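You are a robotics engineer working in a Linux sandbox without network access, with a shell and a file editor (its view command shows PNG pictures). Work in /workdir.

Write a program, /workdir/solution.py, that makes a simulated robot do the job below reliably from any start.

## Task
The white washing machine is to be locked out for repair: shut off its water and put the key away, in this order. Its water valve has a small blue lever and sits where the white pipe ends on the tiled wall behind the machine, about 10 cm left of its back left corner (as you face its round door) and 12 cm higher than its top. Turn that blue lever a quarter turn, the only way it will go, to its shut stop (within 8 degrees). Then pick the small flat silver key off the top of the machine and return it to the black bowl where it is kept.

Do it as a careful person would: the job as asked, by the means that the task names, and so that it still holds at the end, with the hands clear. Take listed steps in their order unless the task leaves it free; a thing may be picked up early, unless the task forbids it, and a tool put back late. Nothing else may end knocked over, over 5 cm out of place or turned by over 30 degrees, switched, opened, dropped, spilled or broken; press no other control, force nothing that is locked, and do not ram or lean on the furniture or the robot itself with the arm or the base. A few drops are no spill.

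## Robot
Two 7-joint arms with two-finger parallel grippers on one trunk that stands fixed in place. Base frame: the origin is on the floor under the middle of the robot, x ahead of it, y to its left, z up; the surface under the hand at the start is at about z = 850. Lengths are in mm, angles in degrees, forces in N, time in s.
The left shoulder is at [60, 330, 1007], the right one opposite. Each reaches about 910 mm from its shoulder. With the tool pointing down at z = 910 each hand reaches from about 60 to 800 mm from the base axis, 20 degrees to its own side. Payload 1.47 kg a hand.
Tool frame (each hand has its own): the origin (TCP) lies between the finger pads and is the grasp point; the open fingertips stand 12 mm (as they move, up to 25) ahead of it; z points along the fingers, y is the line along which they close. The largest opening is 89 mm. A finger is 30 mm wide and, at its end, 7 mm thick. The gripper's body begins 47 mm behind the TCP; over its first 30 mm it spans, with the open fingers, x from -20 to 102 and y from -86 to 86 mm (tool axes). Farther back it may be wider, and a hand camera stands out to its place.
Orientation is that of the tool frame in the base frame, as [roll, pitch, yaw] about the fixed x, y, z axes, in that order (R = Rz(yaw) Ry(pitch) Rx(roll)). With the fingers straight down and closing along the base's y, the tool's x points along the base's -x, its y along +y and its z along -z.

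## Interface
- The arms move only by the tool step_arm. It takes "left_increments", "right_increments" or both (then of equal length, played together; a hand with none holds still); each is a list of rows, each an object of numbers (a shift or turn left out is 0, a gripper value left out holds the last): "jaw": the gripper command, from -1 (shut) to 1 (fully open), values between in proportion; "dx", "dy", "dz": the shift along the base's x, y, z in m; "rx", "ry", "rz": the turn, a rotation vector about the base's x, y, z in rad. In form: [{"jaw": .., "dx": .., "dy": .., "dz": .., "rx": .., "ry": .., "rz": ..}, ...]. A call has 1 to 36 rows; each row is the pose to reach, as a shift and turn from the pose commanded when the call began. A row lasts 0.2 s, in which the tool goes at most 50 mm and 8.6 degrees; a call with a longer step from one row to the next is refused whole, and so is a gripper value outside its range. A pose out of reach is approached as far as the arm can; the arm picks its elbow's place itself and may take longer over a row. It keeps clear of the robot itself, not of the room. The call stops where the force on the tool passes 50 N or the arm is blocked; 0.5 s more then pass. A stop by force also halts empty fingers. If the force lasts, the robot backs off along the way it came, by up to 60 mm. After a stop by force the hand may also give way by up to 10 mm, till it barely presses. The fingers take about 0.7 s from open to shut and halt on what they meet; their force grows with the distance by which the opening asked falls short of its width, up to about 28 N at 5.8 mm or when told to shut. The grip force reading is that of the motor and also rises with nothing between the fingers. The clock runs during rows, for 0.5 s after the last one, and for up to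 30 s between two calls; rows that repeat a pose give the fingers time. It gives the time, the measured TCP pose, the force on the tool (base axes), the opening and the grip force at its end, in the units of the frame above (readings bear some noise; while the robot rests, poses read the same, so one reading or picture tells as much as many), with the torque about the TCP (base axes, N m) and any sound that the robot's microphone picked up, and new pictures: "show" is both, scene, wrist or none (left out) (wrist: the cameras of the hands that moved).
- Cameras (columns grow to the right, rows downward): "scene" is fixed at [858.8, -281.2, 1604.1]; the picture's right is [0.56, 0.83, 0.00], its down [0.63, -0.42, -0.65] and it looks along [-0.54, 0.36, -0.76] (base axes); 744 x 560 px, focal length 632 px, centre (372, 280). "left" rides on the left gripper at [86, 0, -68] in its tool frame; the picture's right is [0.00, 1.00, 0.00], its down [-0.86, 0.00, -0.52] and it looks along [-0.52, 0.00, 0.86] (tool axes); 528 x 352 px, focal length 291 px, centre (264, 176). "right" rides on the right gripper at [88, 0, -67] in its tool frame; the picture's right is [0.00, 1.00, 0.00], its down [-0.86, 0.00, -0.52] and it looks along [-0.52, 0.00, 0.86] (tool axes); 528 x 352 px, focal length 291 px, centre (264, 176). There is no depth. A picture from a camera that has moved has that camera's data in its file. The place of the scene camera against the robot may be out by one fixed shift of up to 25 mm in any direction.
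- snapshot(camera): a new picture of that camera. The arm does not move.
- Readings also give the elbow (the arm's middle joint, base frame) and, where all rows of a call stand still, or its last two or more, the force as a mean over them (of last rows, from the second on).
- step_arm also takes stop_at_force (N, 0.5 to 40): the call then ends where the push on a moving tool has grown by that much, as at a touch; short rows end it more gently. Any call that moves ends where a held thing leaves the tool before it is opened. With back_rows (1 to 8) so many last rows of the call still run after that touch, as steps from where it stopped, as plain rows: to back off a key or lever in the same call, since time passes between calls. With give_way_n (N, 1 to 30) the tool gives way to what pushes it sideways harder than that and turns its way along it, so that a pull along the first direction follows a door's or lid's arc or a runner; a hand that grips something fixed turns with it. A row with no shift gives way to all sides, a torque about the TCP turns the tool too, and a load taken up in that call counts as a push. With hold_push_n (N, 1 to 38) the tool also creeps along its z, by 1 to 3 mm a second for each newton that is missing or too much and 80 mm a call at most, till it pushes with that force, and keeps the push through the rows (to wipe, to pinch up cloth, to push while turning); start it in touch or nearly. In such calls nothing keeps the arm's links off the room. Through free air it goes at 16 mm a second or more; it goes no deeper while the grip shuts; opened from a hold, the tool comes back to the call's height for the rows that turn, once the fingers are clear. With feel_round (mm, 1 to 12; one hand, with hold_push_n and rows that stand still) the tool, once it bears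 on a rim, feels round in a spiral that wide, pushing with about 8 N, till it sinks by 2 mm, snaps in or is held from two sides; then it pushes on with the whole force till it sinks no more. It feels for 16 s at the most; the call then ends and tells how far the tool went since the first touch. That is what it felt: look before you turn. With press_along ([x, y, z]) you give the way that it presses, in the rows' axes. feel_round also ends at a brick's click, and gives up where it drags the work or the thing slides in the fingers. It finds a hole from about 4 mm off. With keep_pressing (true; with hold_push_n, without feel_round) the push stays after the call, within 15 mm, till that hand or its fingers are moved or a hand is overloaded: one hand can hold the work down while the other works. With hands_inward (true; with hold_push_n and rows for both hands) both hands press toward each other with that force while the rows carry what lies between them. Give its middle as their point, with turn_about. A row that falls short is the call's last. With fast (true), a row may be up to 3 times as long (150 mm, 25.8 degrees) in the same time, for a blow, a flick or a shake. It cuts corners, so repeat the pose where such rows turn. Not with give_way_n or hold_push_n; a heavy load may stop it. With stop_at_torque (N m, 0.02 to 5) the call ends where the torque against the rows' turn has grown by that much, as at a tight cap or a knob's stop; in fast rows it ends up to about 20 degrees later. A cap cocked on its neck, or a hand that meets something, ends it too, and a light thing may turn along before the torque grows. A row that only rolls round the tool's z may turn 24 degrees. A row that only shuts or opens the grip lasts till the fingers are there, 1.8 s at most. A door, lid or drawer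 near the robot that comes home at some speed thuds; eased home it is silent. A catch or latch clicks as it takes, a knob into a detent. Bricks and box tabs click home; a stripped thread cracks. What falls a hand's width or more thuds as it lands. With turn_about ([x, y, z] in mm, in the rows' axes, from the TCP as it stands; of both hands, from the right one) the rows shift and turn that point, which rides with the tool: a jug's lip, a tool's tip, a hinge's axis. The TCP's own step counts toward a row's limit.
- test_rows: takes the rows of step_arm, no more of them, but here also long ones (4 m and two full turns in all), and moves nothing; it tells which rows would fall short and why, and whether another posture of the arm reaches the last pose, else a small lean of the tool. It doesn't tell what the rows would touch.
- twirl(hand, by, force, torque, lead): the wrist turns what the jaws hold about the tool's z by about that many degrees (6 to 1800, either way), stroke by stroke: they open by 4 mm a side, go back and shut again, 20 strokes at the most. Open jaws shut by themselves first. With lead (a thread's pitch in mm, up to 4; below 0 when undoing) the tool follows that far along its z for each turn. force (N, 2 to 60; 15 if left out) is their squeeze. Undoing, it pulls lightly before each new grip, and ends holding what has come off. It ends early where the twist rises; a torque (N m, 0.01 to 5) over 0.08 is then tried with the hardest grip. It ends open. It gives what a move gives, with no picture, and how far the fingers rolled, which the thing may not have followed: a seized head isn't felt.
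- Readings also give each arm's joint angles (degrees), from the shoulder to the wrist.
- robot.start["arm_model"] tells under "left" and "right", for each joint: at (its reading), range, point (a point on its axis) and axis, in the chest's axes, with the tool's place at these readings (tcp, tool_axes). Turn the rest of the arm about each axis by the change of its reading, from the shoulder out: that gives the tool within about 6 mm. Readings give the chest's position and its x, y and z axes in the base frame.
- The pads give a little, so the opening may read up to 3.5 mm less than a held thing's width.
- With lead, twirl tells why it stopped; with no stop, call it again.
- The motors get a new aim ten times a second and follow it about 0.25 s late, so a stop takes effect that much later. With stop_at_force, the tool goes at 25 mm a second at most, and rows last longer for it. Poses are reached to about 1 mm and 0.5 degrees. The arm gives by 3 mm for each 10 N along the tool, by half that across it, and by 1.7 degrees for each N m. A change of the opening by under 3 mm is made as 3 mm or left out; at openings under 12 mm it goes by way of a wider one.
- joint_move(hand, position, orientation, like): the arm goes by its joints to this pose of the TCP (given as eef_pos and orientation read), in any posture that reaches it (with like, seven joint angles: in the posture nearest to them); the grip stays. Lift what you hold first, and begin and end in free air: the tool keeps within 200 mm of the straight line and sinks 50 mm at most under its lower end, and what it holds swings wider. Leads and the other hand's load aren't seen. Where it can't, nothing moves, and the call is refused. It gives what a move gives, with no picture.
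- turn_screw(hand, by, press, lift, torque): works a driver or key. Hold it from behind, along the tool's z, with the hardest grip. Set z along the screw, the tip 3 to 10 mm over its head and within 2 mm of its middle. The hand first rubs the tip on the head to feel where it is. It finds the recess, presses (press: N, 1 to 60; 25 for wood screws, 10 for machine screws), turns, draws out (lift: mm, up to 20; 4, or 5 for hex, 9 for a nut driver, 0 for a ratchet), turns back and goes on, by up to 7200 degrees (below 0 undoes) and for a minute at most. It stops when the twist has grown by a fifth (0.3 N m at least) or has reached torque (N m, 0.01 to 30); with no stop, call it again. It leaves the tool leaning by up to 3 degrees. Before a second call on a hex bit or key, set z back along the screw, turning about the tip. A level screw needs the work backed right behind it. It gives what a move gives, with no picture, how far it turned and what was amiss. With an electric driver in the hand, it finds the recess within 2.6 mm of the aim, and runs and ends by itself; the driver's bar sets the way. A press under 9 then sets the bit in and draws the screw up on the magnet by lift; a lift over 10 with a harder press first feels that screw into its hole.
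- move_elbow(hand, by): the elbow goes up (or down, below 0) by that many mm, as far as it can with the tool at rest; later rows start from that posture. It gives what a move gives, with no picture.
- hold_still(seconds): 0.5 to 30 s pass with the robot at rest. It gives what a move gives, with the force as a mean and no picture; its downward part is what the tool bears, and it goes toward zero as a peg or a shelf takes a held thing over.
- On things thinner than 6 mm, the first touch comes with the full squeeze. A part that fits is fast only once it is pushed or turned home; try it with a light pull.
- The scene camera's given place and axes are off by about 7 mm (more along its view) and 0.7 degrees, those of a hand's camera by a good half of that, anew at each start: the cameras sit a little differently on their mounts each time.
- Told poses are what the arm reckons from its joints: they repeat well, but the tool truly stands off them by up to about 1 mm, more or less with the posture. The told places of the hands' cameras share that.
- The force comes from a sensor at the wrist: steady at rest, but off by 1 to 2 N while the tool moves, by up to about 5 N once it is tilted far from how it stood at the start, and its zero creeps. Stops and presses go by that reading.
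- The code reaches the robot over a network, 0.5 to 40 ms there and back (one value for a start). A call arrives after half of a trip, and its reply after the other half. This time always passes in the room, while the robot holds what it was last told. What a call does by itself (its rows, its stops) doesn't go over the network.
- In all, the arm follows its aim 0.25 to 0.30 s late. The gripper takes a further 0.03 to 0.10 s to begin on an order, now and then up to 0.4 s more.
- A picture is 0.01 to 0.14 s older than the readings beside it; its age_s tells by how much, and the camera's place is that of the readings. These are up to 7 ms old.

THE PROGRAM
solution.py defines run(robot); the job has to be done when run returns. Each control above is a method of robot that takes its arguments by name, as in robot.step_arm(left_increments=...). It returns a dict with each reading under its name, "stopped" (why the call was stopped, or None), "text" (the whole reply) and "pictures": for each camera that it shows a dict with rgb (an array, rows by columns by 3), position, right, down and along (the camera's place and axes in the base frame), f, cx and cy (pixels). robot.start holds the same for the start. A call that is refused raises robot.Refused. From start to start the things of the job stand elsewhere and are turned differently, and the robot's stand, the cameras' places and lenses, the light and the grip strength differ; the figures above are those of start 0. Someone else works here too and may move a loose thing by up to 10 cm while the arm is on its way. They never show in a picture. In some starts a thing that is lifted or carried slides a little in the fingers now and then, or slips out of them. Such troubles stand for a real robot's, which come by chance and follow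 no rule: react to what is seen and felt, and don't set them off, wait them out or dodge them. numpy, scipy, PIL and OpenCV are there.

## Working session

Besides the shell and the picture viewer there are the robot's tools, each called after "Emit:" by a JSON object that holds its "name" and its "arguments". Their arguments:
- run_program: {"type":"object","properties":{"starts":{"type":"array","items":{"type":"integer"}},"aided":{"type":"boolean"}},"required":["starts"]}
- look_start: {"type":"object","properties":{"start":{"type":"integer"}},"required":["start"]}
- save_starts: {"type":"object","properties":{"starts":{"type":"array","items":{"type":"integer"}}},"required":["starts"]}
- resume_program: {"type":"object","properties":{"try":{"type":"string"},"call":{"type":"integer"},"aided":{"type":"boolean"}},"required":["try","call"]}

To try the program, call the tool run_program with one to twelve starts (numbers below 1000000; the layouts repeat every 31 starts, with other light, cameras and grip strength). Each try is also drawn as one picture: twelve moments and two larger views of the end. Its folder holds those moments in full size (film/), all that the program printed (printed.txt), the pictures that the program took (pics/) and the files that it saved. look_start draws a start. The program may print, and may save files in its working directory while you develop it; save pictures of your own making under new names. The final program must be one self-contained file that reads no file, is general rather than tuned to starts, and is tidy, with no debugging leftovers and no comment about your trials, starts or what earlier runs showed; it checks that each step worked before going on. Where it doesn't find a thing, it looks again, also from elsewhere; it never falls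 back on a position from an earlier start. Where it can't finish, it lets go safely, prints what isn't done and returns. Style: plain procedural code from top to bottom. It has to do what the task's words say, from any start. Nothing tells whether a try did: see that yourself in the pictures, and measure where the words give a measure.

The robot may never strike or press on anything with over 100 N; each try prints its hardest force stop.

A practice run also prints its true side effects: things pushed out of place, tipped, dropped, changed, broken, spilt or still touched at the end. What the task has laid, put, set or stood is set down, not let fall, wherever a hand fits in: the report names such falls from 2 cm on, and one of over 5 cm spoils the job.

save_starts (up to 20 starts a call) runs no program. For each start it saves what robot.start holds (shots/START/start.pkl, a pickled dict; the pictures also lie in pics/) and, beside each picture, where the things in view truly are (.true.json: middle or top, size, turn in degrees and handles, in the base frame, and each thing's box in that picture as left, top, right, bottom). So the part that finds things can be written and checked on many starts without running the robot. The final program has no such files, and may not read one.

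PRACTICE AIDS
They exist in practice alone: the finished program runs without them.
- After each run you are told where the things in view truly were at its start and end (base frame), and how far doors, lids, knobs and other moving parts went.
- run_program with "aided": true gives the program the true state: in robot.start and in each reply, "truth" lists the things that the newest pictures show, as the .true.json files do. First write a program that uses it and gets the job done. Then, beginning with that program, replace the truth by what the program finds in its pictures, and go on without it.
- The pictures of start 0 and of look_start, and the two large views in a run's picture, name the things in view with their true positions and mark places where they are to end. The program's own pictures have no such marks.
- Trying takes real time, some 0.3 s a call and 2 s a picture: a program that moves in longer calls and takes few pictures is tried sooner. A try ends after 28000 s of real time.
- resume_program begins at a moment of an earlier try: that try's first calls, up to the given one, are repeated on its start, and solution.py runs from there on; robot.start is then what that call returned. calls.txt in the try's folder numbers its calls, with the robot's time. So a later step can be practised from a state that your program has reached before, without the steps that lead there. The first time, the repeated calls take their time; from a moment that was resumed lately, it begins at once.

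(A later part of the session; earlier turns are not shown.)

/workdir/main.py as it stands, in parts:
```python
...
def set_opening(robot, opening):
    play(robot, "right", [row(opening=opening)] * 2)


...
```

```bash
cd /workdir; cat main.py; diff main.py solution.py && echo same
```

```text
"""Shut the washing machine's water valve, then return the key to its bowl.

The left hand pushes the blue lever round with one finger. The right hand
pinches the flat key by its blade and sets it down in the bowl.
Lengths are in mm, angles in degrees, forces in N, places in the base frame.
"""
import itertools

import cv2
import numpy as np
from scipy.ndimage import map_coordinates, maximum_filter
from scipy.optimize import least_squares, minimize
from scipy.spatial.transform import Rotation

UP = np.array([0.0, 0.0, 1.0])
TOP = 850.0

# The robot.
RIGHT_SHOULDER = np.array([60.0, -330.0, 1007.0])
RIGHT_REST = RIGHT_SHOULDER + [280.0, 100.0, 150.0]
RIGHT_REACH = (240.0, 660.0)
FULL_OPENING = 89.0
TIPS_AHEAD = 25.0
FINGER_HALF = 15.0
FINGERS_AT_RIM = np.array([20.0, 41.0])
LOOK_HEIGHT = 100.0

# The valve: the lever's middle lies LEVER_MIDDLE from its pivot.
LEVER_Z = TOP + 120.0
LEVER_SIZE = np.array([74.6, 13.0, 4.4])
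LEVER_MIDDLE, LEVER_BACK = 31.0, 7.0
WALL_BEHIND = 38.0
PUSH_RADIUS, PUSH_LEAN = 56.0, 27.0

# Where things on the machine's top can seem to lie, from the valve: along the wall and out from it.
TOP_ALONG, TOP_OUT = (60.0, 700.0), (45.0, 565.0)

# The key, measured along it from its middle, and the bowl.
KEY_THICK, HEAD_AT, HEAD_RADIUS = 2.4, -17.5, 10.4
BLADE_END, BLADE_WIDTH = 28.0, 8.0
GRIP_AT, GRIP_OPENING, SQUEEZE = 13.0, 22.0, (1.8, 4.0)
BOWL_RADIUS, BOWL_FOOT, BOWL_HEIGHT, BOWL_FLOOR = 74.0, 45.0, 56.0, 7.0

# The robot's newest readings, and what has been measured of the room.
now = {}
room = {}


class Failed(Exception):
    """A step cannot be finished."""


# ---------------------------------------------------------------- geometry

def heading(yaw):
    return np.array([np.cos(np.radians(yaw)), np.sin(np.radians(yaw)), 0.0])


def yaw_of(vector):
    return np.degrees(np.arctan2(vector[1], vector[0]))


def wrap(angle):
    return (angle + 180.0) % 360.0 - 180.0


def apart(a, b):
    return np.linalg.norm((a - b)[:2])


def tool_axes(x, z=-UP):
    z = z / np.linalg.norm(z)
    x = x - z * (x @ z)
    x = x / np.linalg.norm(x)
    return np.column_stack([x, np.cross(z, x), z])


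def from_valve(at):
    """How far places lie from the valve: along the wall, and out from it."""
    valve = room["valve"]
    return (at - valve["pivot"]) @ valve["along"], (at - valve["pivot"]) @ valve["out"]


def top_place(along, out):
    valve = room["valve"]
    return np.r_[valve["pivot"][:2], TOP] + along * valve["along"] + out * valve["out"]


# ------------------------------------------------------------------ motion

def pose(hand):
    axes = Rotation.from_euler("xyz", now[hand + "_orientation"], degrees=True).as_matrix()
    return np.array(now[hand + "_eef_pos"], float), axes


def row(shift=(0.0, 0.0, 0.0), turn=(0.0, 0.0, 0.0), opening=None):
    values = dict(zip(("dx", "dy", "dz", "rx", "ry", "rz"), np.r_[np.divide(shift, 1000.0), turn].tolist()))
    if opening is not None:
        values["jaw"] = 2.0 * opening / FULL_OPENING - 1.0
    return values


def play(robot, hand, rows, **options):
    """Run the rows; return why they were stopped, or None."""
    now.update(robot.step_arm(**{hand + "_increments": rows}, **options))
    print(f"  {now['t']:.0f} {hand[0]}", *now[hand + "_eef_pos"], "F", *now[hand + "_force"], "w", now[hand + "_gripper_width"], now[hand + "_finger_force"], "y%.0f" % yaw_of(pose(hand)[1][:, 0]), "J", *np.round(now[hand + "_joint angles"]).astype(int), "E", *np.round(now[hand + "_elbow"]).astype(int), (now["stopped"] or "")[:40], file=LOG, flush=True)  # DEBUG
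    return now["stopped"]


def move(robot, hand, way, opening=None, pace=40.0, **options):
    """Go straight from pose to pose of the way, at most pace mm a row."""
    poses = [pose(hand)]
    for end, end_axes in way:
        start, start_axes = poses[-1]
        turn = Rotation.from_matrix(end_axes @ start_axes.T).as_rotvec()
        count = int(max(np.linalg.norm(end - start) / pace, np.degrees(np.linalg.norm(turn)) / 7.5)) + 1
        for part in np.arange(1, count + 1) / count:
            poses.append((start + part * (end - start), Rotation.from_rotvec(part * turn).as_matrix() @ start_axes))
    for first in range(1, len(poses), 36):
        start, start_axes = pose(hand)
        rows = [row(at - start, Rotation.from_matrix(axes @ start_axes.T).as_rotvec(), opening)
                for at, axes in poses[first:first + 36]]
        if play(robot, hand, rows, **options):
            break
    return now["stopped"]


def lift_elbow(robot, hand):
    """Turning the hand lets the elbow sink to the side, which costs reach."""
    if abs(now[hand + "_joint angles"][2]) > 25.0:
        now.update(robot.move_elbow(hand=hand, by=200.0))
        print(f"  {now['t']:.0f} elbow {hand[0]}", *now[hand + "_eef_pos"], "J", *np.round(now[hand + "_joint angles"]).astype(int), "E", *np.round(now[hand + "_elbow"]).astype(int), file=LOG, flush=True)  # DEBUG


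def travel(robot, hand, way, opening=None, pace=40.0):
    """A move through free air, which has to arrive."""
    for poses in (way, way[-1:]):
        stopped = move(robot, hand, poses, opening, pace)
        if stopped:
            break
        if np.linalg.norm(pose(hand)[0] - way[-1][0]) < 10.0:
            return
        print(now["text"], file=LOG)  # DEBUG
        lift_elbow(robot, hand)
    raise Failed(f"the {hand} hand did not get to {np.round(way[-1][0])}: {stopped or 'out of reach'}")


def creep(robot, hand, shift, pace, force):
    """Go slowly by this shift until the push has grown by force; tell whether it has."""
    count = min(36, int(np.linalg.norm(shift) / pace) + 1)
    return bool(play(robot, hand, [row(shift * (k + 1) / count) for k in range(count)], stop_at_force=force))


def set_opening(robot, opening):
    play(robot, "right", [row(opening=opening)] * 2)


def mid_yaw(at):
    """The right hand's yaw at which its last joint stands in the middle of its range."""
    return yaw_of(at - RIGHT_SHOULDER)


def right_yaw():
    at, axes = pose("right")
    return mid_yaw(at) + wrap(yaw_of(axes[:, 0]) - mid_yaw(at))


def upright_way(end, yaw):
    """A way for the right hand, pointing down, that turns within its last joint's range."""
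    start, start_yaw = pose("right")[0], right_yaw()
    count = int(abs(yaw - start_yaw) / 120.0) + 1
    return [(start + part * (end - start), tool_axes(heading(start_yaw + part * (yaw - start_yaw))))
            for part in np.arange(1, count + 1) / count]


def rise(robot, z):
    """Take the right hand straight up to this height, unless it is higher."""
    at, axes = pose("right")
    if at[2] < z - 5.0:
        travel(robot, "right", [(at + (z - at[2]) * UP, axes)], pace=25.0)


def rest_right(robot):
    rise(robot, TOP + LOOK_HEIGHT)
    travel(robot, "right", upright_way(RIGHT_REST, np.clip(right_yaw(), -90.0, 150.0)))


# ---------------------------------------------------------------- pictures

def picture(robot, camera):
    return robot.snapshot(camera=camera)["pictures"][camera]


def remounted(pic, error):
    """The picture's data with its camera shifted (mm) and turned (degrees) in its own axes."""
    axes = np.column_stack([pic["right"], pic["down"], pic["along"]])
    right, down, along = (axes @ Rotation.from_rotvec(np.radians(error[3:])).as_matrix()).T
    return dict(pic, position=pic["position"] + axes @ error[:3], right=right, down=down, along=along)


def project(pic, points):
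    offset = points - pic["position"]
    depth = np.maximum(offset @ pic["along"], 1e-3)
    return np.stack([pic["cx"] + pic["f"] * (offset @ pic["right"]) / depth,
                     pic["cy"] + pic["f"] * (offset @ pic["down"]) / depth], -1)


def on_level(pic, pixels, z):
    p = (pixels - [pic["cx"], pic["cy"]]) / pic["f"]
    rays = pic["along"] + p[:, :1] * pic["right"] + p[:, 1:] * pic["down"]
    return pic["position"] + rays * (z - pic["position"][2]) / np.minimum(rays[:, 2:], -1e-3)


def plan_view(pic, z, middle, half, step):
    """The picture laid onto the level z, which part of that it covers, and the first pixel's place as x + iy."""
    steps = np.arange(-half, half + step / 2, step)
    x, y = np.meshgrid(middle[0] + steps, middle[1] + steps)
    height, width = pic["rgb"].shape[:2]
    pixels = np.clip(project(pic, np.dstack([x, y, np.full_like(x, z)])) - 0.5, -2, 2 * width).astype(np.float32)
    seen = ((pixels > 1) & (pixels < [width - 2, height - 2])).all(2)
    image = cv2.remap(pic["rgb"].astype(np.float32), pixels, None, cv2.INTER_LINEAR, borderMode=cv2.BORDER_REPLICATE)
    return image, seen, x[0, 0] + 1j * y[0, 0]


def sample(array, points, corner, step):
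    at = (points - corner) / step
    return map_coordinates(array, [at.imag, at.real], order=1, mode="nearest")


def ring_scores(edges, radius):
    """How well each pixel is the middle of a circle; edges are complex, at twice their normal's angle."""
    steps = np.arange(-int(radius) - 3, int(radius) + 4)
    grid = steps[None, :] + 1j * steps[:, None]
    ring = np.exp(-(np.abs(grid) - radius) ** 2 + 2j * np.angle(grid))
    ring /= np.abs(ring).sum()
    return (cv2.filter2D(edges.real, -1, ring.real, borderType=cv2.BORDER_CONSTANT)
            + cv2.filter2D(edges.imag, -1, ring.imag, borderType=cv2.BORDER_CONSTANT))


def peaks(scores, allowed, count, corner, step):
    """The best places on the machine's top, as x + iy."""
    rows, columns = np.nonzero((scores == maximum_filter(scores, 5)) & (scores > 0.1) & allowed)
    places = (corner + step * (columns + 1j * rows))[np.argsort(-scores[rows, columns])]
    along, out = from_valve(np.c_[places.real, places.imag, np.zeros(len(places))])
    return places[(along == np.clip(along, *TOP_ALONG)) & (out == np.clip(out, *TOP_OUT))][:count]


def best_fit(rate, starts):
    """The highest rating that is reached from any of the starts, and where."""
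    fits = [minimize(lambda v: -rate(v), start, method="Nelder-Mead",
                     options=dict(initial_simplex=start + np.eye(4, 3, -1), xatol=0.05, fatol=1e-3))
            for start in np.array(starts, float)]
    return max(((-fit.fun, fit.x) for fit in fits), key=lambda fit: fit[0], default=(0.0, None))


# ----------------------------------------------------- finding key and bowl

def find_key(pic, near, reach, yaw=None):
    """The key's middle and its blade's yaw, on the level of near. It may look darker or brighter than its ground.

    With a yaw, the key is expected at near, and a fainter match will do there.
    """
    image, seen, corner = plan_view(pic, near[2] + KEY_THICK, near, reach + 30.0, 1.0)
    if seen.sum() < 2000:
        return None
    gy, gx = np.gradient(cv2.GaussianBlur(np.log(image + 40.0), (0, 0), 0.7), axis=(0, 1))
    power = (gx * gx + gy * gy).sum(2)
    grain = max(20.0 * np.percentile(power[seen], 15), 0.015 ** 2)
    edges = ((gx + 1j * gy) ** 2).sum(2) / (power + grain) * seen
    clutter = np.where(seen, power / (power + 5.0 * grain), 1.0)

    head = np.exp(1j * np.radians(np.linspace(35.0, 325.0, 26)))
    side, across = np.linspace(-5.0, BLADE_END - 1.5, 16), 0.5j * BLADE_WIDTH
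    outline = np.r_[HEAD_AT + HEAD_RADIUS * head, side + across, side - across,
                    BLADE_END + across * np.linspace(-0.6, 0.6, 4)]
    normals = np.r_[head, np.full(16, 1j), np.full(16, -1j), np.ones(4)]
    plain = np.r_[HEAD_AT + 5.0 * head[::2], np.linspace(HEAD_AT, BLADE_END - 5.0, 12), (outline + 7.0 * normals)[::2]]

    def rate(middle, angle):
        middle, turn = np.asarray(middle)[..., None], np.exp(1j * np.radians(angle))[..., None]
        match = (sample(edges, middle + turn * outline, corner, 1.0) * np.conj(turn * normals) ** 2).real
        weaker_part = np.minimum(match[..., :len(head)].mean(-1), match[..., len(head):].mean(-1))
        return (weaker_part + match.mean(-1)) / 2 - 0.8 * sample(clutter, middle + turn * plain, corner, 1.0).mean(-1)

    bright = maximum_filter(cv2.blur(image.mean(2), (11, 11)), 15) > 0.25 * np.percentile(pic["rgb"], 95)
    heads = peaks(ring_scores(edges, HEAD_RADIUS) - 0.3 * cv2.blur(clutter, (11, 11)), bright, 80, corner, 1.0)
    if len(heads) == 0:
        return None
    yaws = np.arange(0.0, 360.0, 3.0)
    middles = heads[:, None] - HEAD_AT * np.exp(1j * np.radians(yaws))
    scores = rate(middles, yaws[None, :])
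    likely = [(i, scores[i].argmax()) for i in np.argsort(-scores.max(1))[:4]]
    score, v = best_fit(lambda v: rate(v[0] + 1j * v[1], v[2]),
                        [(middles[i, j].real, middles[i, j].imag, yaws[j]) for i, j in likely])
    print(f"key? {score:.2f}", v.round(1), near[2], file=LOG, flush=True)  # DEBUG
    key = dict(at=np.array([v[0], v[1], near[2]]), yaw=v[2], score=score)
    expected = yaw is not None and apart(key["at"], near) < 8.0 and abs(wrap(key["yaw"] - yaw)) < 8.0
    return key if score > (0.3 if expected else 0.41) else None


def find_bowl(pic, near, reach):
    """The middle of the bowl's rim: a circle that is dark inside."""
    image, seen, corner = plan_view(pic, TOP + BOWL_HEIGHT, near, reach + BOWL_RADIUS + 10.0, 2.0)
    grey = image.mean(2)
    gy, gx = np.gradient(cv2.GaussianBlur(np.log(grey + 20.0), (0, 0), 0.8))
    slopes = (gx + 1j * gy) / np.sqrt(gx * gx + gy * gy + 0.06 ** 2) * seen
    dark = cv2.blur((grey < 0.42 * np.percentile(pic["rgb"], 95)).astype(np.float32), (45, 45)) > 0.6
    ring = np.exp(1j * np.radians(np.arange(0.0, 360.0, 4.0)))

    def rate(v):
        outward = sample(slopes, v[0] + 1j * v[1] + v[2] * ring, corner, 2.0) * np.conj(ring)
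        return (np.maximum(outward.real, 0.0) - np.abs(outward.imag)).mean() - ((v[2] - BOWL_RADIUS) / 20.0) ** 2

    scores = ring_scores(slopes ** 2 / np.maximum(np.abs(slopes), 1e-6), BOWL_RADIUS / 2.0)
    score, v = best_fit(rate, [(c.real, c.imag, BOWL_RADIUS) for c in peaks(scores, dark, 8, corner, 2.0)])
    print(f"bowl? {score:.2f}", None if v is None else v.round(1), file=LOG, flush=True)  # DEBUG
    return dict(at=np.array([v[0], v[1], TOP + BOWL_HEIGHT]), score=score) if score > 0.4 else None


# -------------------------------------------------------- finding the lever

def blue_outline(pic):
    """The outline in pixels of the largest blue patch, if it lies whole in the picture."""
    rgb = pic["rgb"].astype(np.float32)
    blueness = rgb[..., 2] - (rgb[..., 0] + rgb[..., 1]) / 2
    blue = (blueness > 22) & (rgb[..., 2] > 1.5 * rgb[..., 0])
    count, labels, stats, _ = cv2.connectedComponentsWithStats(blue.astype(np.uint8))
    if count < 2 or stats[1:, cv2.CC_STAT_AREA].max() < 60:
        return None
    patch = labels == 1 + stats[1:, cv2.CC_STAT_AREA].argmax()
    if patch[[0, -1]].any() or patch[:, [0, -1]].any():
        return None
    fine = cv2.resize(blueness * cv2.dilate(patch.astype(np.uint8), np.ones((5, 5))), None, fx=4, fy=4)
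    inside = (fine > np.median(blueness[patch]) / 2).astype(np.uint8)
    contours = cv2.findContours(inside, cv2.RETR_EXTERNAL, cv2.CHAIN_APPROX_NONE)[0]
< truncated lines 337-449 >
...n = np.cos(np.radians(turn)), np.sin(np.radians(turn))
    lever, behind = cos * valve["along"] + sin * valve["out"], sin * valve["along"] - cos * valve["out"]
    return valve["pivot"] + PUSH_RADIUS * lever + (LEVER_BACK + gap) * behind + 1.0 * UP - corner


def push_lever(robot, valve, turn):
    """Reach behind the lever, sweep it round, feel for its stop and draw back."""
    axes = pushing_axes(valve)
    behind = pushing_place(valve, turn, 8.0)
    travel(robot, "left", [(behind - 50.0 * axes[:, 2], axes)], FULL_OPENING, pace=25.0)
    if not move(robot, "left", [(behind, axes)], pace=5.0, stop_at_force=5.0):
        sweep = [(pushing_place(valve, a, 0.0), axes) for a in np.linspace(turn, max(turn, 87.0), 25)]
        if not move(robot, "left", sweep, pace=4.0):
            drag = np.linalg.norm(now["left_force"])
            creep(robot, "left", -20.0 * valve["along"], 0.55, np.clip(44.0 - drag, 4.0, 5.0 + 0.3 * drag))
        play(robot, "left", [row(k * 3.0 * valve["along"]) for k in range(1, 6)])
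    travel(robot, "left", [(pose("left")[0] - 70.0 * axes[:, 2], axes)], pace=20.0)


def shut_valve(robot):
    rest_right(robot)
    valve, camera_error = measure_lever(robot, search_lever(robot))
    turn = 0.0
    for _ in range(4):
        push_lever(robot, valve, np.clip(turn, 0.0, 90.0))
        turn = lever_turn(robot, valve, camera_error)
        if turn > 85.0:
            break
    clear = valve["pivot"] + 170.0 * valve["out"] + 180.0 * UP
    travel(robot, "left", [(clear, tool_axes(valve["out"] + valve["along"])),
                           (clear - 190.0 * valve["along"], tool_axes(valve["out"]))])
    if turn < 82.0:
        raise Failed(f"the lever went only {turn:.0f} of 90 degrees")
    print(f"The water is shut off: the lever has turned by {turn:.0f} degrees.")
    return valve


# ------------------------------------------- looking down with the right hand

def has_room(at, yaw):
    """Whether the right hand can stand here at this yaw, with its camera off the wall and the shut lever."""
    along, out = from_valve(at + 80.0 * heading(yaw))
    from_lever = np.hypot(along, max(out - LEVER_SIZE[0], 0.0))
    return abs(yaw - mid_yaw(at)) < 155.0 and min(out + WALL_BEHIND, from_lever) > 60.0


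def free_yaw(at, wanted):
    """The yaw nearest to the wanted one at which the right hand has room."""
    yaws = [wanted + change for change in sorted(range(-300, 301, 10), key=abs) if has_room(at, wanted + change)]
    if not yaws:
        raise Failed("the right hand has no room by the wall")
    return yaws[0]


def look_down(robot, at, yaw):
    """A picture from above this place, with the camera's place corrected."""
    at = at + max(0.0, 80.0 - from_valve(at)[1]) * room["valve"]["out"]
    reach = apart(at, RIGHT_SHOULDER)
    at = at + (np.clip(reach, *RIGHT_REACH) - reach) * heading(mid_yaw(at))
    rise(robot, TOP + LOOK_HEIGHT)
    travel(robot, "right", upright_way(at + LOOK_HEIGHT * UP, free_yaw(at, yaw)), GRIP_OPENING)
    lift_elbow(robot, "right")
    return corrected_picture(robot)


def corrected_picture(robot):
    pic = picture(robot, "right")
    return dict(pic, position=pic["position"] + pose("right")[1] @ room["camera_shift"])


def look_closely(robot, find, at):
    """Find a thing again from straight above, from other sides if it does not show."""
    found = None
    for turn in (None, 90.0, -90.0, 0.0):
        for _ in range(3):
            yaw = right_yaw() if turn is None else mid_yaw(at) + turn
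            found = find(look_down(robot, at, yaw), at, 130.0)
            if not found:
                break
            shift, at = apart(found["at"], at), found["at"]
            if shift < 25.0:
                return found
    return found


def overviews(robot):
    """Pictures of the top: the scene camera's, then the hand's own, in under the bowl's rim and all over."""
    yield picture(robot, "scene")
    rest_right(robot)
    yield picture(robot, "scene")
    if room["bowl"] is not None:
        for turn in (0.0, -55.0, 55.0, 110.0):
            yaw = yaw_of(room["valve"]["out"]) + turn
            at = room["bowl"] + BOWL_RADIUS * heading(yaw) - BOWL_HEIGHT * UP
            yield look_down(robot, at, mid_yaw(at) + wrap(yaw - mid_yaw(at)))
    for along, out, turn in ((250, 330, 0), (220, 200, 90), (400, 200, -90), (200, 430, -90), (400, 400, 90)):
        at = top_place(along, out) + 120.0 * UP
        yield look_down(robot, at, mid_yaw(at) + turn)


def find_anywhere(pic, find, z):
    return find(pic, np.r_[top_place(np.mean(TOP_ALONG), np.mean(TOP_OUT))[:2], z], 400.0)


def search(robot, find, z):
    """Look all over the level z for a thing, and confirm it from close by."""
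    for pic in overviews(robot):
        found = find_anywhere(pic, find, z)
        found = found and look_closely(robot, find, found["at"])
        if found:
            return found
    return None


def locate_bowl(robot):
    """Bring room["bowl"] up to date."""
    found = room["bowl"] is not None and look_closely(robot, find_bowl, room["bowl"])
    found = found or search(robot, find_bowl, TOP + BOWL_HEIGHT)
    if not found:
        raise Failed("the black bowl was not found")
    room["bowl"] = found["at"]


def calibrate(robot):
    """The bowl seems to stand elsewhere as the hand turns above it, which tells how far the camera is off."""
    for _ in range(3):
        locate_bowl(robot)
        terms, places = [], []
        side = 1.0 if right_yaw() > mid_yaw(room["bowl"]) else -1.0
        for turn in (100.0, 0.0, -100.0):
            pic = look_down(robot, room["bowl"], mid_yaw(room["bowl"]) + side * turn)
            found = find_bowl(pic, room["bowl"], 60.0)
            if found:
                terms.append(np.c_[np.eye(2), -pose("right")[1][:2, :2]])
                places.append(found["at"][:2])
        if len(places) == 3:
            answer = np.linalg.lstsq(np.vstack(terms), np.concatenate(places), rcond=None)[0]
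            print("calib", answer.round(1), "res %.1f" % np.abs(np.vstack(terms) @ answer - np.concatenate(places)).max())  # DEBUG
            if np.abs(np.vstack(terms) @ answer - np.concatenate(places)).max() < 2.0:
                room["bowl"] = np.r_[answer[:2], TOP + BOWL_HEIGHT]
                room["camera_shift"] = room["camera_shift"] + np.r_[answer[2:], 0.0]
                return
    raise Failed("the black bowl could not be measured")


def key_in_bowl(robot):
    locate_bowl(robot)
    floor = room["bowl"] - (BOWL_HEIGHT - BOWL_FLOOR) * UP
    for turn in (None, 90.0, -90.0):
        pic = look_down(robot, room["bowl"], right_yaw() if turn is None else mid_yaw(floor) + turn)
        key = find_key(pic, floor, BOWL_FOOT)
        if key and apart(key["at"], floor) < BOWL_FOOT:
            return True
    return False


# -------------------------------------------------------- putting the key away

def grip_place(key):
    return key["at"] + GRIP_AT * heading(key["yaw"])


def lined_up(at, line):
    """The hand's yaw along a line, whichever way round has room and turns the wrist least."""
    yaws = [wrap(line) + half_turns * 180.0 for half_turns in range(-2, 3)]
    yaws = [yaw for yaw in yaws if has_room(at, yaw)]
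    if not yaws:
        raise Failed("the key lies too near the wall")
    return min(yaws, key=lambda yaw: abs(yaw - mid_yaw(at)))


def crowded(key):
    """Whether the fingers would meet the bowl's rim on their way down to the key."""
    offset = (room["bowl"] - grip_place(key)) @ tool_axes(heading(key["yaw"]))
    return np.linalg.norm(np.maximum(np.abs(offset[:2]) - FINGERS_AT_RIM, 0.0)) < BOWL_RADIUS + 1.0


def aim_at_key(robot, key):
    """Hover over the key, lined up with it, until the picture agrees; None if the key has gone."""
    for _ in range(4):
        if crowded(key):
            return key
        pic = look_down(robot, grip_place(key), lined_up(grip_place(key), key["yaw"]))
        seen = find_key(pic, key["at"], 130.0, key["yaw"]) or look_closely(robot, find_key, key["at"])
        if not seen or (apart(seen["at"], key["at"]) < 6.0 and abs(wrap(seen["yaw"] - key["yaw"])) < 6.0):
            return seen
        key = seen
    return None


def locate_key(robot, key):
    """Look for the key where it was last seen, if anywhere, and then all over the top."""
    for _ in range(3):
        key = key or search(robot, find_key, TOP)
        key = key and aim_at_key(robot, key)
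        if key:
            return key
    raise Failed("the key was not found")


def come_down(robot, at, yaw, opening):
    """Bring the fingertips to just above this place on the top; tell whether nothing was in the way."""
    at = at + TIPS_AHEAD * UP
    rise(robot, TOP + LOOK_HEIGHT)
    travel(robot, "right", upright_way(at + (LOOK_HEIGHT - TIPS_AHEAD) * UP, yaw), opening)
    if move(robot, "right", [(at + 8.0 * UP, tool_axes(heading(yaw)))], pace=5.0, stop_at_force=4.0):
        return False
    return not move(robot, "right", [(at + 6.0 * UP, tool_axes(heading(yaw)))])


def drag_key(robot, key):
    """Lay the shut fingertips on the key's outer end and draw it to where there is room to grip it."""
    bowl = room["bowl"] - BOWL_HEIGHT * UP
    places = [bowl + 2.0 * BOWL_RADIUS * heading(yaw) for yaw in range(0, 360, 10)]
    places = [at for at in places if min(from_valve(at)) > 150.0]
    shift = min(places, key=lambda at: apart(at, key["at"])) - key["at"]
    end = max((key["at"] + length * heading(key["yaw"]) for length in (HEAD_AT, BLADE_END - 8.0)),
              key=lambda at: apart(at, bowl))
    away = (end - bowl) / apart(end, bowl)
    on_key = end + 8.0 * away
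    inward = -max(0.0, BOWL_RADIUS + FINGERS_AT_RIM[0] + 8.0 - apart(on_key, bowl)) * away
    print("drag", key["at"].round(), round(key["yaw"]), "r %.0f" % apart(on_key, bowl), shift.round())  # DEBUG
    if come_down(robot, on_key - inward, lined_up(on_key, yaw_of(away)), 0.0):
        creep(robot, "right", inward, 2.0, 6.0)
        if creep(robot, "right", -16.0 * UP, 1.0, 2.5):
            play(robot, "right", [row(-2.0 * UP)] * 2)
            creep(robot, "right", shift, 4.0, 12.0)


def holding():
    return now["right_finger_force"] > 0.6


def let_go(robot):
    """Open the right hand, down on whatever is below it unless the key is known to have left it."""
    if holding() or not now["stopped"]:
        creep(robot, "right", -(pose("right")[0][2] - TIPS_AHEAD - TOP + 5.0) * UP, 1.0, 2.5)
    set_opening(robot, BLADE_WIDTH + 8.0)


def pinch_key(robot):
    """Press the fingertips on the top astride the blade, close lightly and lift; tell whether the key came along.

    A hard squeeze shoots the thin key out, so the jaws close afresh until the squeeze is a light one.
    """
    if not creep(robot, "right", -16.0 * UP, 1.0, 2.5):
        return False
    touch = pose("right")[0][2]
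    play(robot, "right", [row(-4.0 * UP)] * 2)
    set_opening(robot, 15.0)
    log = []  # DEBUG
    for _ in range(20):
        set_opening(robot, 12.0)
        play(robot, "right", [row(-0.1 * UP)] * 2)
        set_opening(robot, BLADE_WIDTH - 0.3)
        log.append(f"{now['right_gripper_width']}/{now['right_finger_force']}".replace("8.0/", "").replace("7.9/", "").replace("8.1/", ""))  # DEBUG
        if pose("right")[0][2] > touch + 0.8:
            break
        if now["right_gripper_width"] < BLADE_WIDTH + 0.5 and SQUEEZE[0] < now["right_finger_force"] < SQUEEZE[1]:
            play(robot, "right", [row(k * 4.0 * UP) for k in range(1, 5)])
            log.append(f"-> {now['right_finger_force']}")  # DEBUG
            if holding() and now["right_finger_force"] < SQUEEZE[1] + 0.5:
                print("pinch", *log)  # DEBUG
                return True
            break
    print("pinch", *log, "FAIL")  # DEBUG
    let_go(robot)
    return False


def carry(robot, way, pace):
    """Move with the key; tell whether it is still in the fingers."""
    return not move(robot, "right", way, pace=pace) and holding()


def carry_key(robot, key):
    """Carry the key low, over the rim and down to the bowl's floor; tell whether it stayed in the fingers."""
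    at, axes = pose("right")
    blade_ahead = np.sign(axes[:, 0] @ heading(key["yaw"]))
    rim = TOP + BOWL_HEIGHT + TIPS_AHEAD
    inward = (room["bowl"] - at) * [1.0, 1.0, 0.0] / apart(room["bowl"], at)
    at = at + inward * np.clip(apart(room["bowl"], at) - BOWL_RADIUS - 160.0, 0.0, 50.0)
    way = [(at, axes)]
    for _ in range(4):
        if not carry(robot, way + [(np.r_[at[:2], rim + 9.0], axes)], 15.0):
            return False
        yaw = free_yaw(room["bowl"], right_yaw())
        off_middle = 8.0 * blade_ahead * heading(yaw)
        way = upright_way(np.r_[room["bowl"][:2], rim + 9.0] + off_middle, yaw)
        if not carry(robot, way + [(way[-1][0] - 12.0 * UP, way[-1][1])], 25.0):
            return False
        at, axes = pose("right")
        found = find_bowl(corrected_picture(robot), room["bowl"], 130.0)
        if found and apart(found["at"] + off_middle, at) < 10.0:
            room["bowl"] = found["at"]
            return carry(robot, [(np.r_[at[:2], TOP + BOWL_FLOOR + TIPS_AHEAD + 7.0], axes)], 12.0)
        found = found or find_anywhere(picture(robot, "scene"), find_bowl, TOP + BOWL_HEIGHT)
        room["bowl"] = found["at"] if found else room["bowl"]
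        lift_elbow(robot, "right")
        way = []
    raise Failed("the black bowl was lost from sight")


def put_key_away(robot):
    calibrate(robot)
    HOOK(robot)  # DEBUG
    key = None
    for _ in range(14):
        key = locate_key(robot, key)
        if apart(key["at"], room["bowl"]) < BOWL_FOOT:
            return
        yaw = lined_up(grip_place(key), key["yaw"])
        if crowded(key) or not come_down(robot, grip_place(key), yaw, GRIP_OPENING):
            locate_bowl(robot)
            drag_key(robot, key)
            locate_bowl(robot)
            key = None
        elif pinch_key(robot):
            if not carry_key(robot, key):
                print("The key slipped on the way.")
            let_go(robot)
            if key_in_bowl(robot):
                return
            key = None
    raise Failed("the key could not be brought into the bowl")


def HOOK(robot):  # DEBUG
    pass  # DEBUG


def run(robot):
    global LOG; LOG = open("log.txt", "w")  # DEBUG
    np.set_printoptions(suppress=True, linewidth=200)  # DEBUG
    now.update(robot.start)
    left_to_do = "the water is not shut off and the key is not put away"
    try:
        room.update(valve=shut_valve(robot), bowl=None, camera_shift=np.zeros(3))
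        left_to_do = "the key is not put away"
        put_key_away(robot)
        print("The key lies in the bowl.")
    except (Failed, robot.Refused) as trouble:
        print(f"Not done: {left_to_do} ({trouble}).")
    try:
        if holding():
            let_go(robot)
        rest_right(robot)
    except (Failed, robot.Refused) as trouble:
        print(f"The right hand could not be withdrawn ({trouble}).")
same
```

```bash
cd /workdir; sed -n 330,455p main.py; cat cl2.py; ls runs | tail -5
```

```text
    patch = labels == 1 + stats[1:, cv2.CC_STAT_AREA].argmax()
    if patch[[0, -1]].any() or patch[:, [0, -1]].any():
        return None
    fine = cv2.resize(blueness * cv2.dilate(patch.astype(np.uint8), np.ones((5, 5))), None, fx=4, fy=4)
    inside = (fine > np.median(blueness[patch]) / 2).astype(np.uint8)
    contours = cv2.findContours(inside, cv2.RETR_EXTERNAL, cv2.CHAIN_APPROX_NONE)[0]
    return (max(contours, key=len)[:, 0] + 0.5) / 4


def spot_lever(pic):
    """The lever's pivot and yaw from one picture. The pivot is the end that sits on the brass valve."""
    outline = blue_outline(pic)
    if outline is None:
        return None
    points = on_level(pic, outline, LEVER_Z)
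    middle = points.mean(0)
    along = np.linalg.svd(points - middle, full_matrices=False)[2][0]
    if not 0.8 < np.ptp(points @ along) / LEVER_SIZE[0] < 1.3:
        return None
    brass = []
    for sign in (1, -1):
        image = plan_view(pic, LEVER_Z - 12.0, middle - sign * LEVER_MIDDLE * along, 22.0, 1.0)[0]
        red, green, blue = image.transpose(2, 0, 1)
        brass.append(np.mean((red > 1.9 * blue + 10) & (green > 0.58 * red)))
    if max(brass) < 0.03:
        return None
    along = along if brass[0] > brass[1] else -along
    return middle - LEVER_MIDDLE * along, yaw_of(along)


def lever_misfit(pic, outline, pivot, yaw):
    """By how many pixels a lever placed like this overlaps the outline, in each of 36 directions."""
    along = heading(yaw)
    corners = np.array(list(itertools.product((-0.5, 0.5), repeat=3))) * LEVER_SIZE
    corners = pivot + LEVER_MIDDLE * along + corners @ np.array([along, np.cross(UP, along), UP])
    directions = np.array([heading(a)[:2] for a in range(0, 360, 10)]).T
    return (project(pic, corners) @ directions).max(0) - (outline @ directions).max(0)


def valve_at(pivot, yaw):
    """The open lever lies along the wall; it can only swing out of it, to the robot's side."""
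    along = heading(yaw)
    out = np.cross(along, UP)
    return dict(pivot=pivot, along=along, out=out if out @ pivot < 0 else -out)


def search_lever(robot):
    at, axes = pose("left")
    pics = [robot.start["pictures"][camera] for camera in ("scene", "left", "right")]
    for turn in (0.0, 35.0, -35.0, 70.0, None):
        for pic in pics:
            found = spot_lever(pic)
            if found:
                return valve_at(*found)
        if turn is not None:
            travel(robot, "left", [(at + 40.0 * UP, tool_axes(heading(yaw_of(axes[:, 0]) + turn)))])
            pics = [picture(robot, "scene"), picture(robot, "left")]
    raise Failed("the blue lever was not found")


def pushing_axes(valve):
    """The left hand leans out from the wall, so that only a fingertip goes behind the lever."""
    lean = np.radians(PUSH_LEAN)
    return tool_axes(valve["along"], -np.cos(lean) * UP - np.sin(lean) * valve["out"])


def measure_lever(robot, valve):
    """Fit the lever, and the error of the left camera's mount, to pictures from three sides."""
    for extra in (0.0, 25.0, 50.0):
        pivot, along, out = valve["pivot"] + extra * UP, valve["along"], valve["out"]
        views = []
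        for at, axes in ((pivot + 130 * out + 30 * along + 110 * UP, tool_axes(out)),
                         (pivot + 110 * out + 60 * along + 120 * UP, tool_axes(out + along)),
                         (pivot + 90 * out + 60 * along + 100 * UP, pushing_axes(valve))):
            travel(robot, "left", [(at, axes)], FULL_OPENING)
            pic = picture(robot, "left")
            found = spot_lever(pic)
            if found:
                views.append((pic, blue_outline(pic)))
                valve = valve_at(*found)
        if len(views) < 2:
            continue

        def misfit(v):
            pixels = [lever_misfit(remounted(pic, v[4:]), outline, v[:3], v[3]) for pic, outline in views]
            return np.r_[np.concatenate(pixels), (v[2] - LEVER_Z) / 2.0, v[4:7] / 4.0, v[7:] / 0.4]

        fit = least_squares(misfit, np.r_[valve["pivot"], yaw_of(valve["along"]), np.zeros(6)], loss="soft_l1")
        print("lever", len(views), fit.x[:4].round(1), "rms %.2f" % np.std(fit.fun))  # DEBUG
        if np.std(fit.fun) < 1.5:
            return valve_at(fit.x[:3], fit.x[3]), fit.x[4:]
    raise Failed("the blue lever could not be measured")


def lever_turn(robot, valve, camera_error):
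    """How far the lever has swung out, seen from where the left hand is or else from higher up."""
    for _ in range(3):
        pic = remounted(picture(robot, "left"), camera_error)
        outline = blue_outline(pic)
        if outline is not None:
            middle = on_level(pic, outline, valve["pivot"][2]).mean(0)
            fit = least_squares(lambda v: lever_misfit(pic, outline, valve["pivot"] + [v[0], v[1], 0.0], v[2]),
                                [0.0, 0.0, yaw_of(middle - valve["pivot"])], loss="soft_l1")
            print("turn?", fit.x.round(1), "rms %.2f" % np.std(fit.fun), file=LOG)  # DEBUG
            if np.std(fit.fun) < 2.0:
                lever = heading(fit.x[2])
                return np.degrees(np.arctan2(lever @ valve["out"], lever @ valve["along"]))
        at, axes = pose("left")
        travel(robot, "left", [(at - 25.0 * axes[:, 2], axes)])
    raise Failed("the blue lever could not be checked")


# ------------------------------------------------------- shutting the valve

def pushing_place(valve, turn, gap):
    """The TCP's place at which the finger's corner is gap behind the lever, when that has swung by turn."""
    axes = pushing_axes(valve)
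    corner = -FINGER_HALF * axes[:, 0] - np.sign(axes[:, 1] @ valve["out"]) * FULL_OPENING / 2 * axes[:, 1]
    cos, sin = np.cos(np.radians(turn)), np.sin(np.radians(turn))
    lever, behind = cos * valve["along"] + sin * valve["out"], sin * valve["along"] - cos * valve["out"]
    return valve["pivot"] + PUSH_RADIUS * lever + (LEVER_BACK + gap) * behind + 1.0 * UP - corner


def push_lever(robot, valve, turn):
    """Reach behind the lever, sweep it round, feel for its stop and draw back."""
    axes = pushing_axes(valve)
import glob,re,sys,numpy as np
R=[]
for d in sorted(glob.glob('runs/02[0-9]_start*')):
    L=[]
    for l in open(d+'/log.txt'):
        m=re.match(r' +(\d+) r (\S+) (\S+) (\S+) F (\S+) (\S+) (\S+) w (\S+) (\S+)',l)
        if m: L.append(list(map(float,m.groups())))
    L=np.array(L); k=0
    for i in range(3,len(L)):
        a,b,c=L[i-2],L[i-1],L[i]
        if c[3]<877.5 and b[3]<877.5 and 10.5<a[7]<14 and abs(b[7]-a[7])<1 and b[6]>3 and c[6]>2 and (a[6]<3 or L[i-3][7]>13):
            first=L[i-3][7]>13
            R.append((int(d[5:8]),int(d.split('start')[1]),b[6],b[7],c[7],c[8],first,b[8]))
R=np.array(R); print(len(R))
def st(r): return 'n=%d stall %.2f light %.2f good %.2f 4-9 %.2f hard %.2f'%(len(r),np.mean(r[:,4]>8.5),np.mean((r[:,4]<8.5)&(r[:,5]<=1.8)),np.mean((r[:,4]<8.5)&(r[:,5]>1.8)&(r[:,5]<4)),np.mean((r[:,5]>=4)&(r[:,5]<9)),np.mean(r[:,5]>=9))
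for lo,hi in ((3,6.5),(6.5,7.5),(7.5,8.5),(8.5,9.5),(9.5,20)): print('Fz',lo,hi,st(R[(R[:,2]>=lo)&(R[:,2]<hi)]))
for lo,hi in ((10,11.4),(11.4,11.8),(11.8,12.3),(12.3,15)): print('w0',lo,hi,st(R[(R[:,3]>=lo)&(R[:,3]<hi)]))
for f in (0,1): print('first',f,st(R[R[:,6]==f]))
025_start50
025_start52
025_start53
025_start57
025_start59
```

```bash
cd /workdir; cp main.py main_v3.py
python - <<'E'
s=open('main.py').read()
s=s.replace("    set_opening(robot, 15.0)\n","    set_opening(robot, 17.0)\n").replace("        set_opening(robot, 12.0)\n","        set_opening(robot, 13.0)\n")
open('main.py','w').write(s)
E
diff main.py main_v3.py; cp main.py solution.py
```

```text
697c697
<     set_opening(robot, 17.0)
---
>     set_opening(robot, 15.0)
700c700
<         set_opening(robot, 13.0)
---
>         set_opening(robot, 12.0)
```

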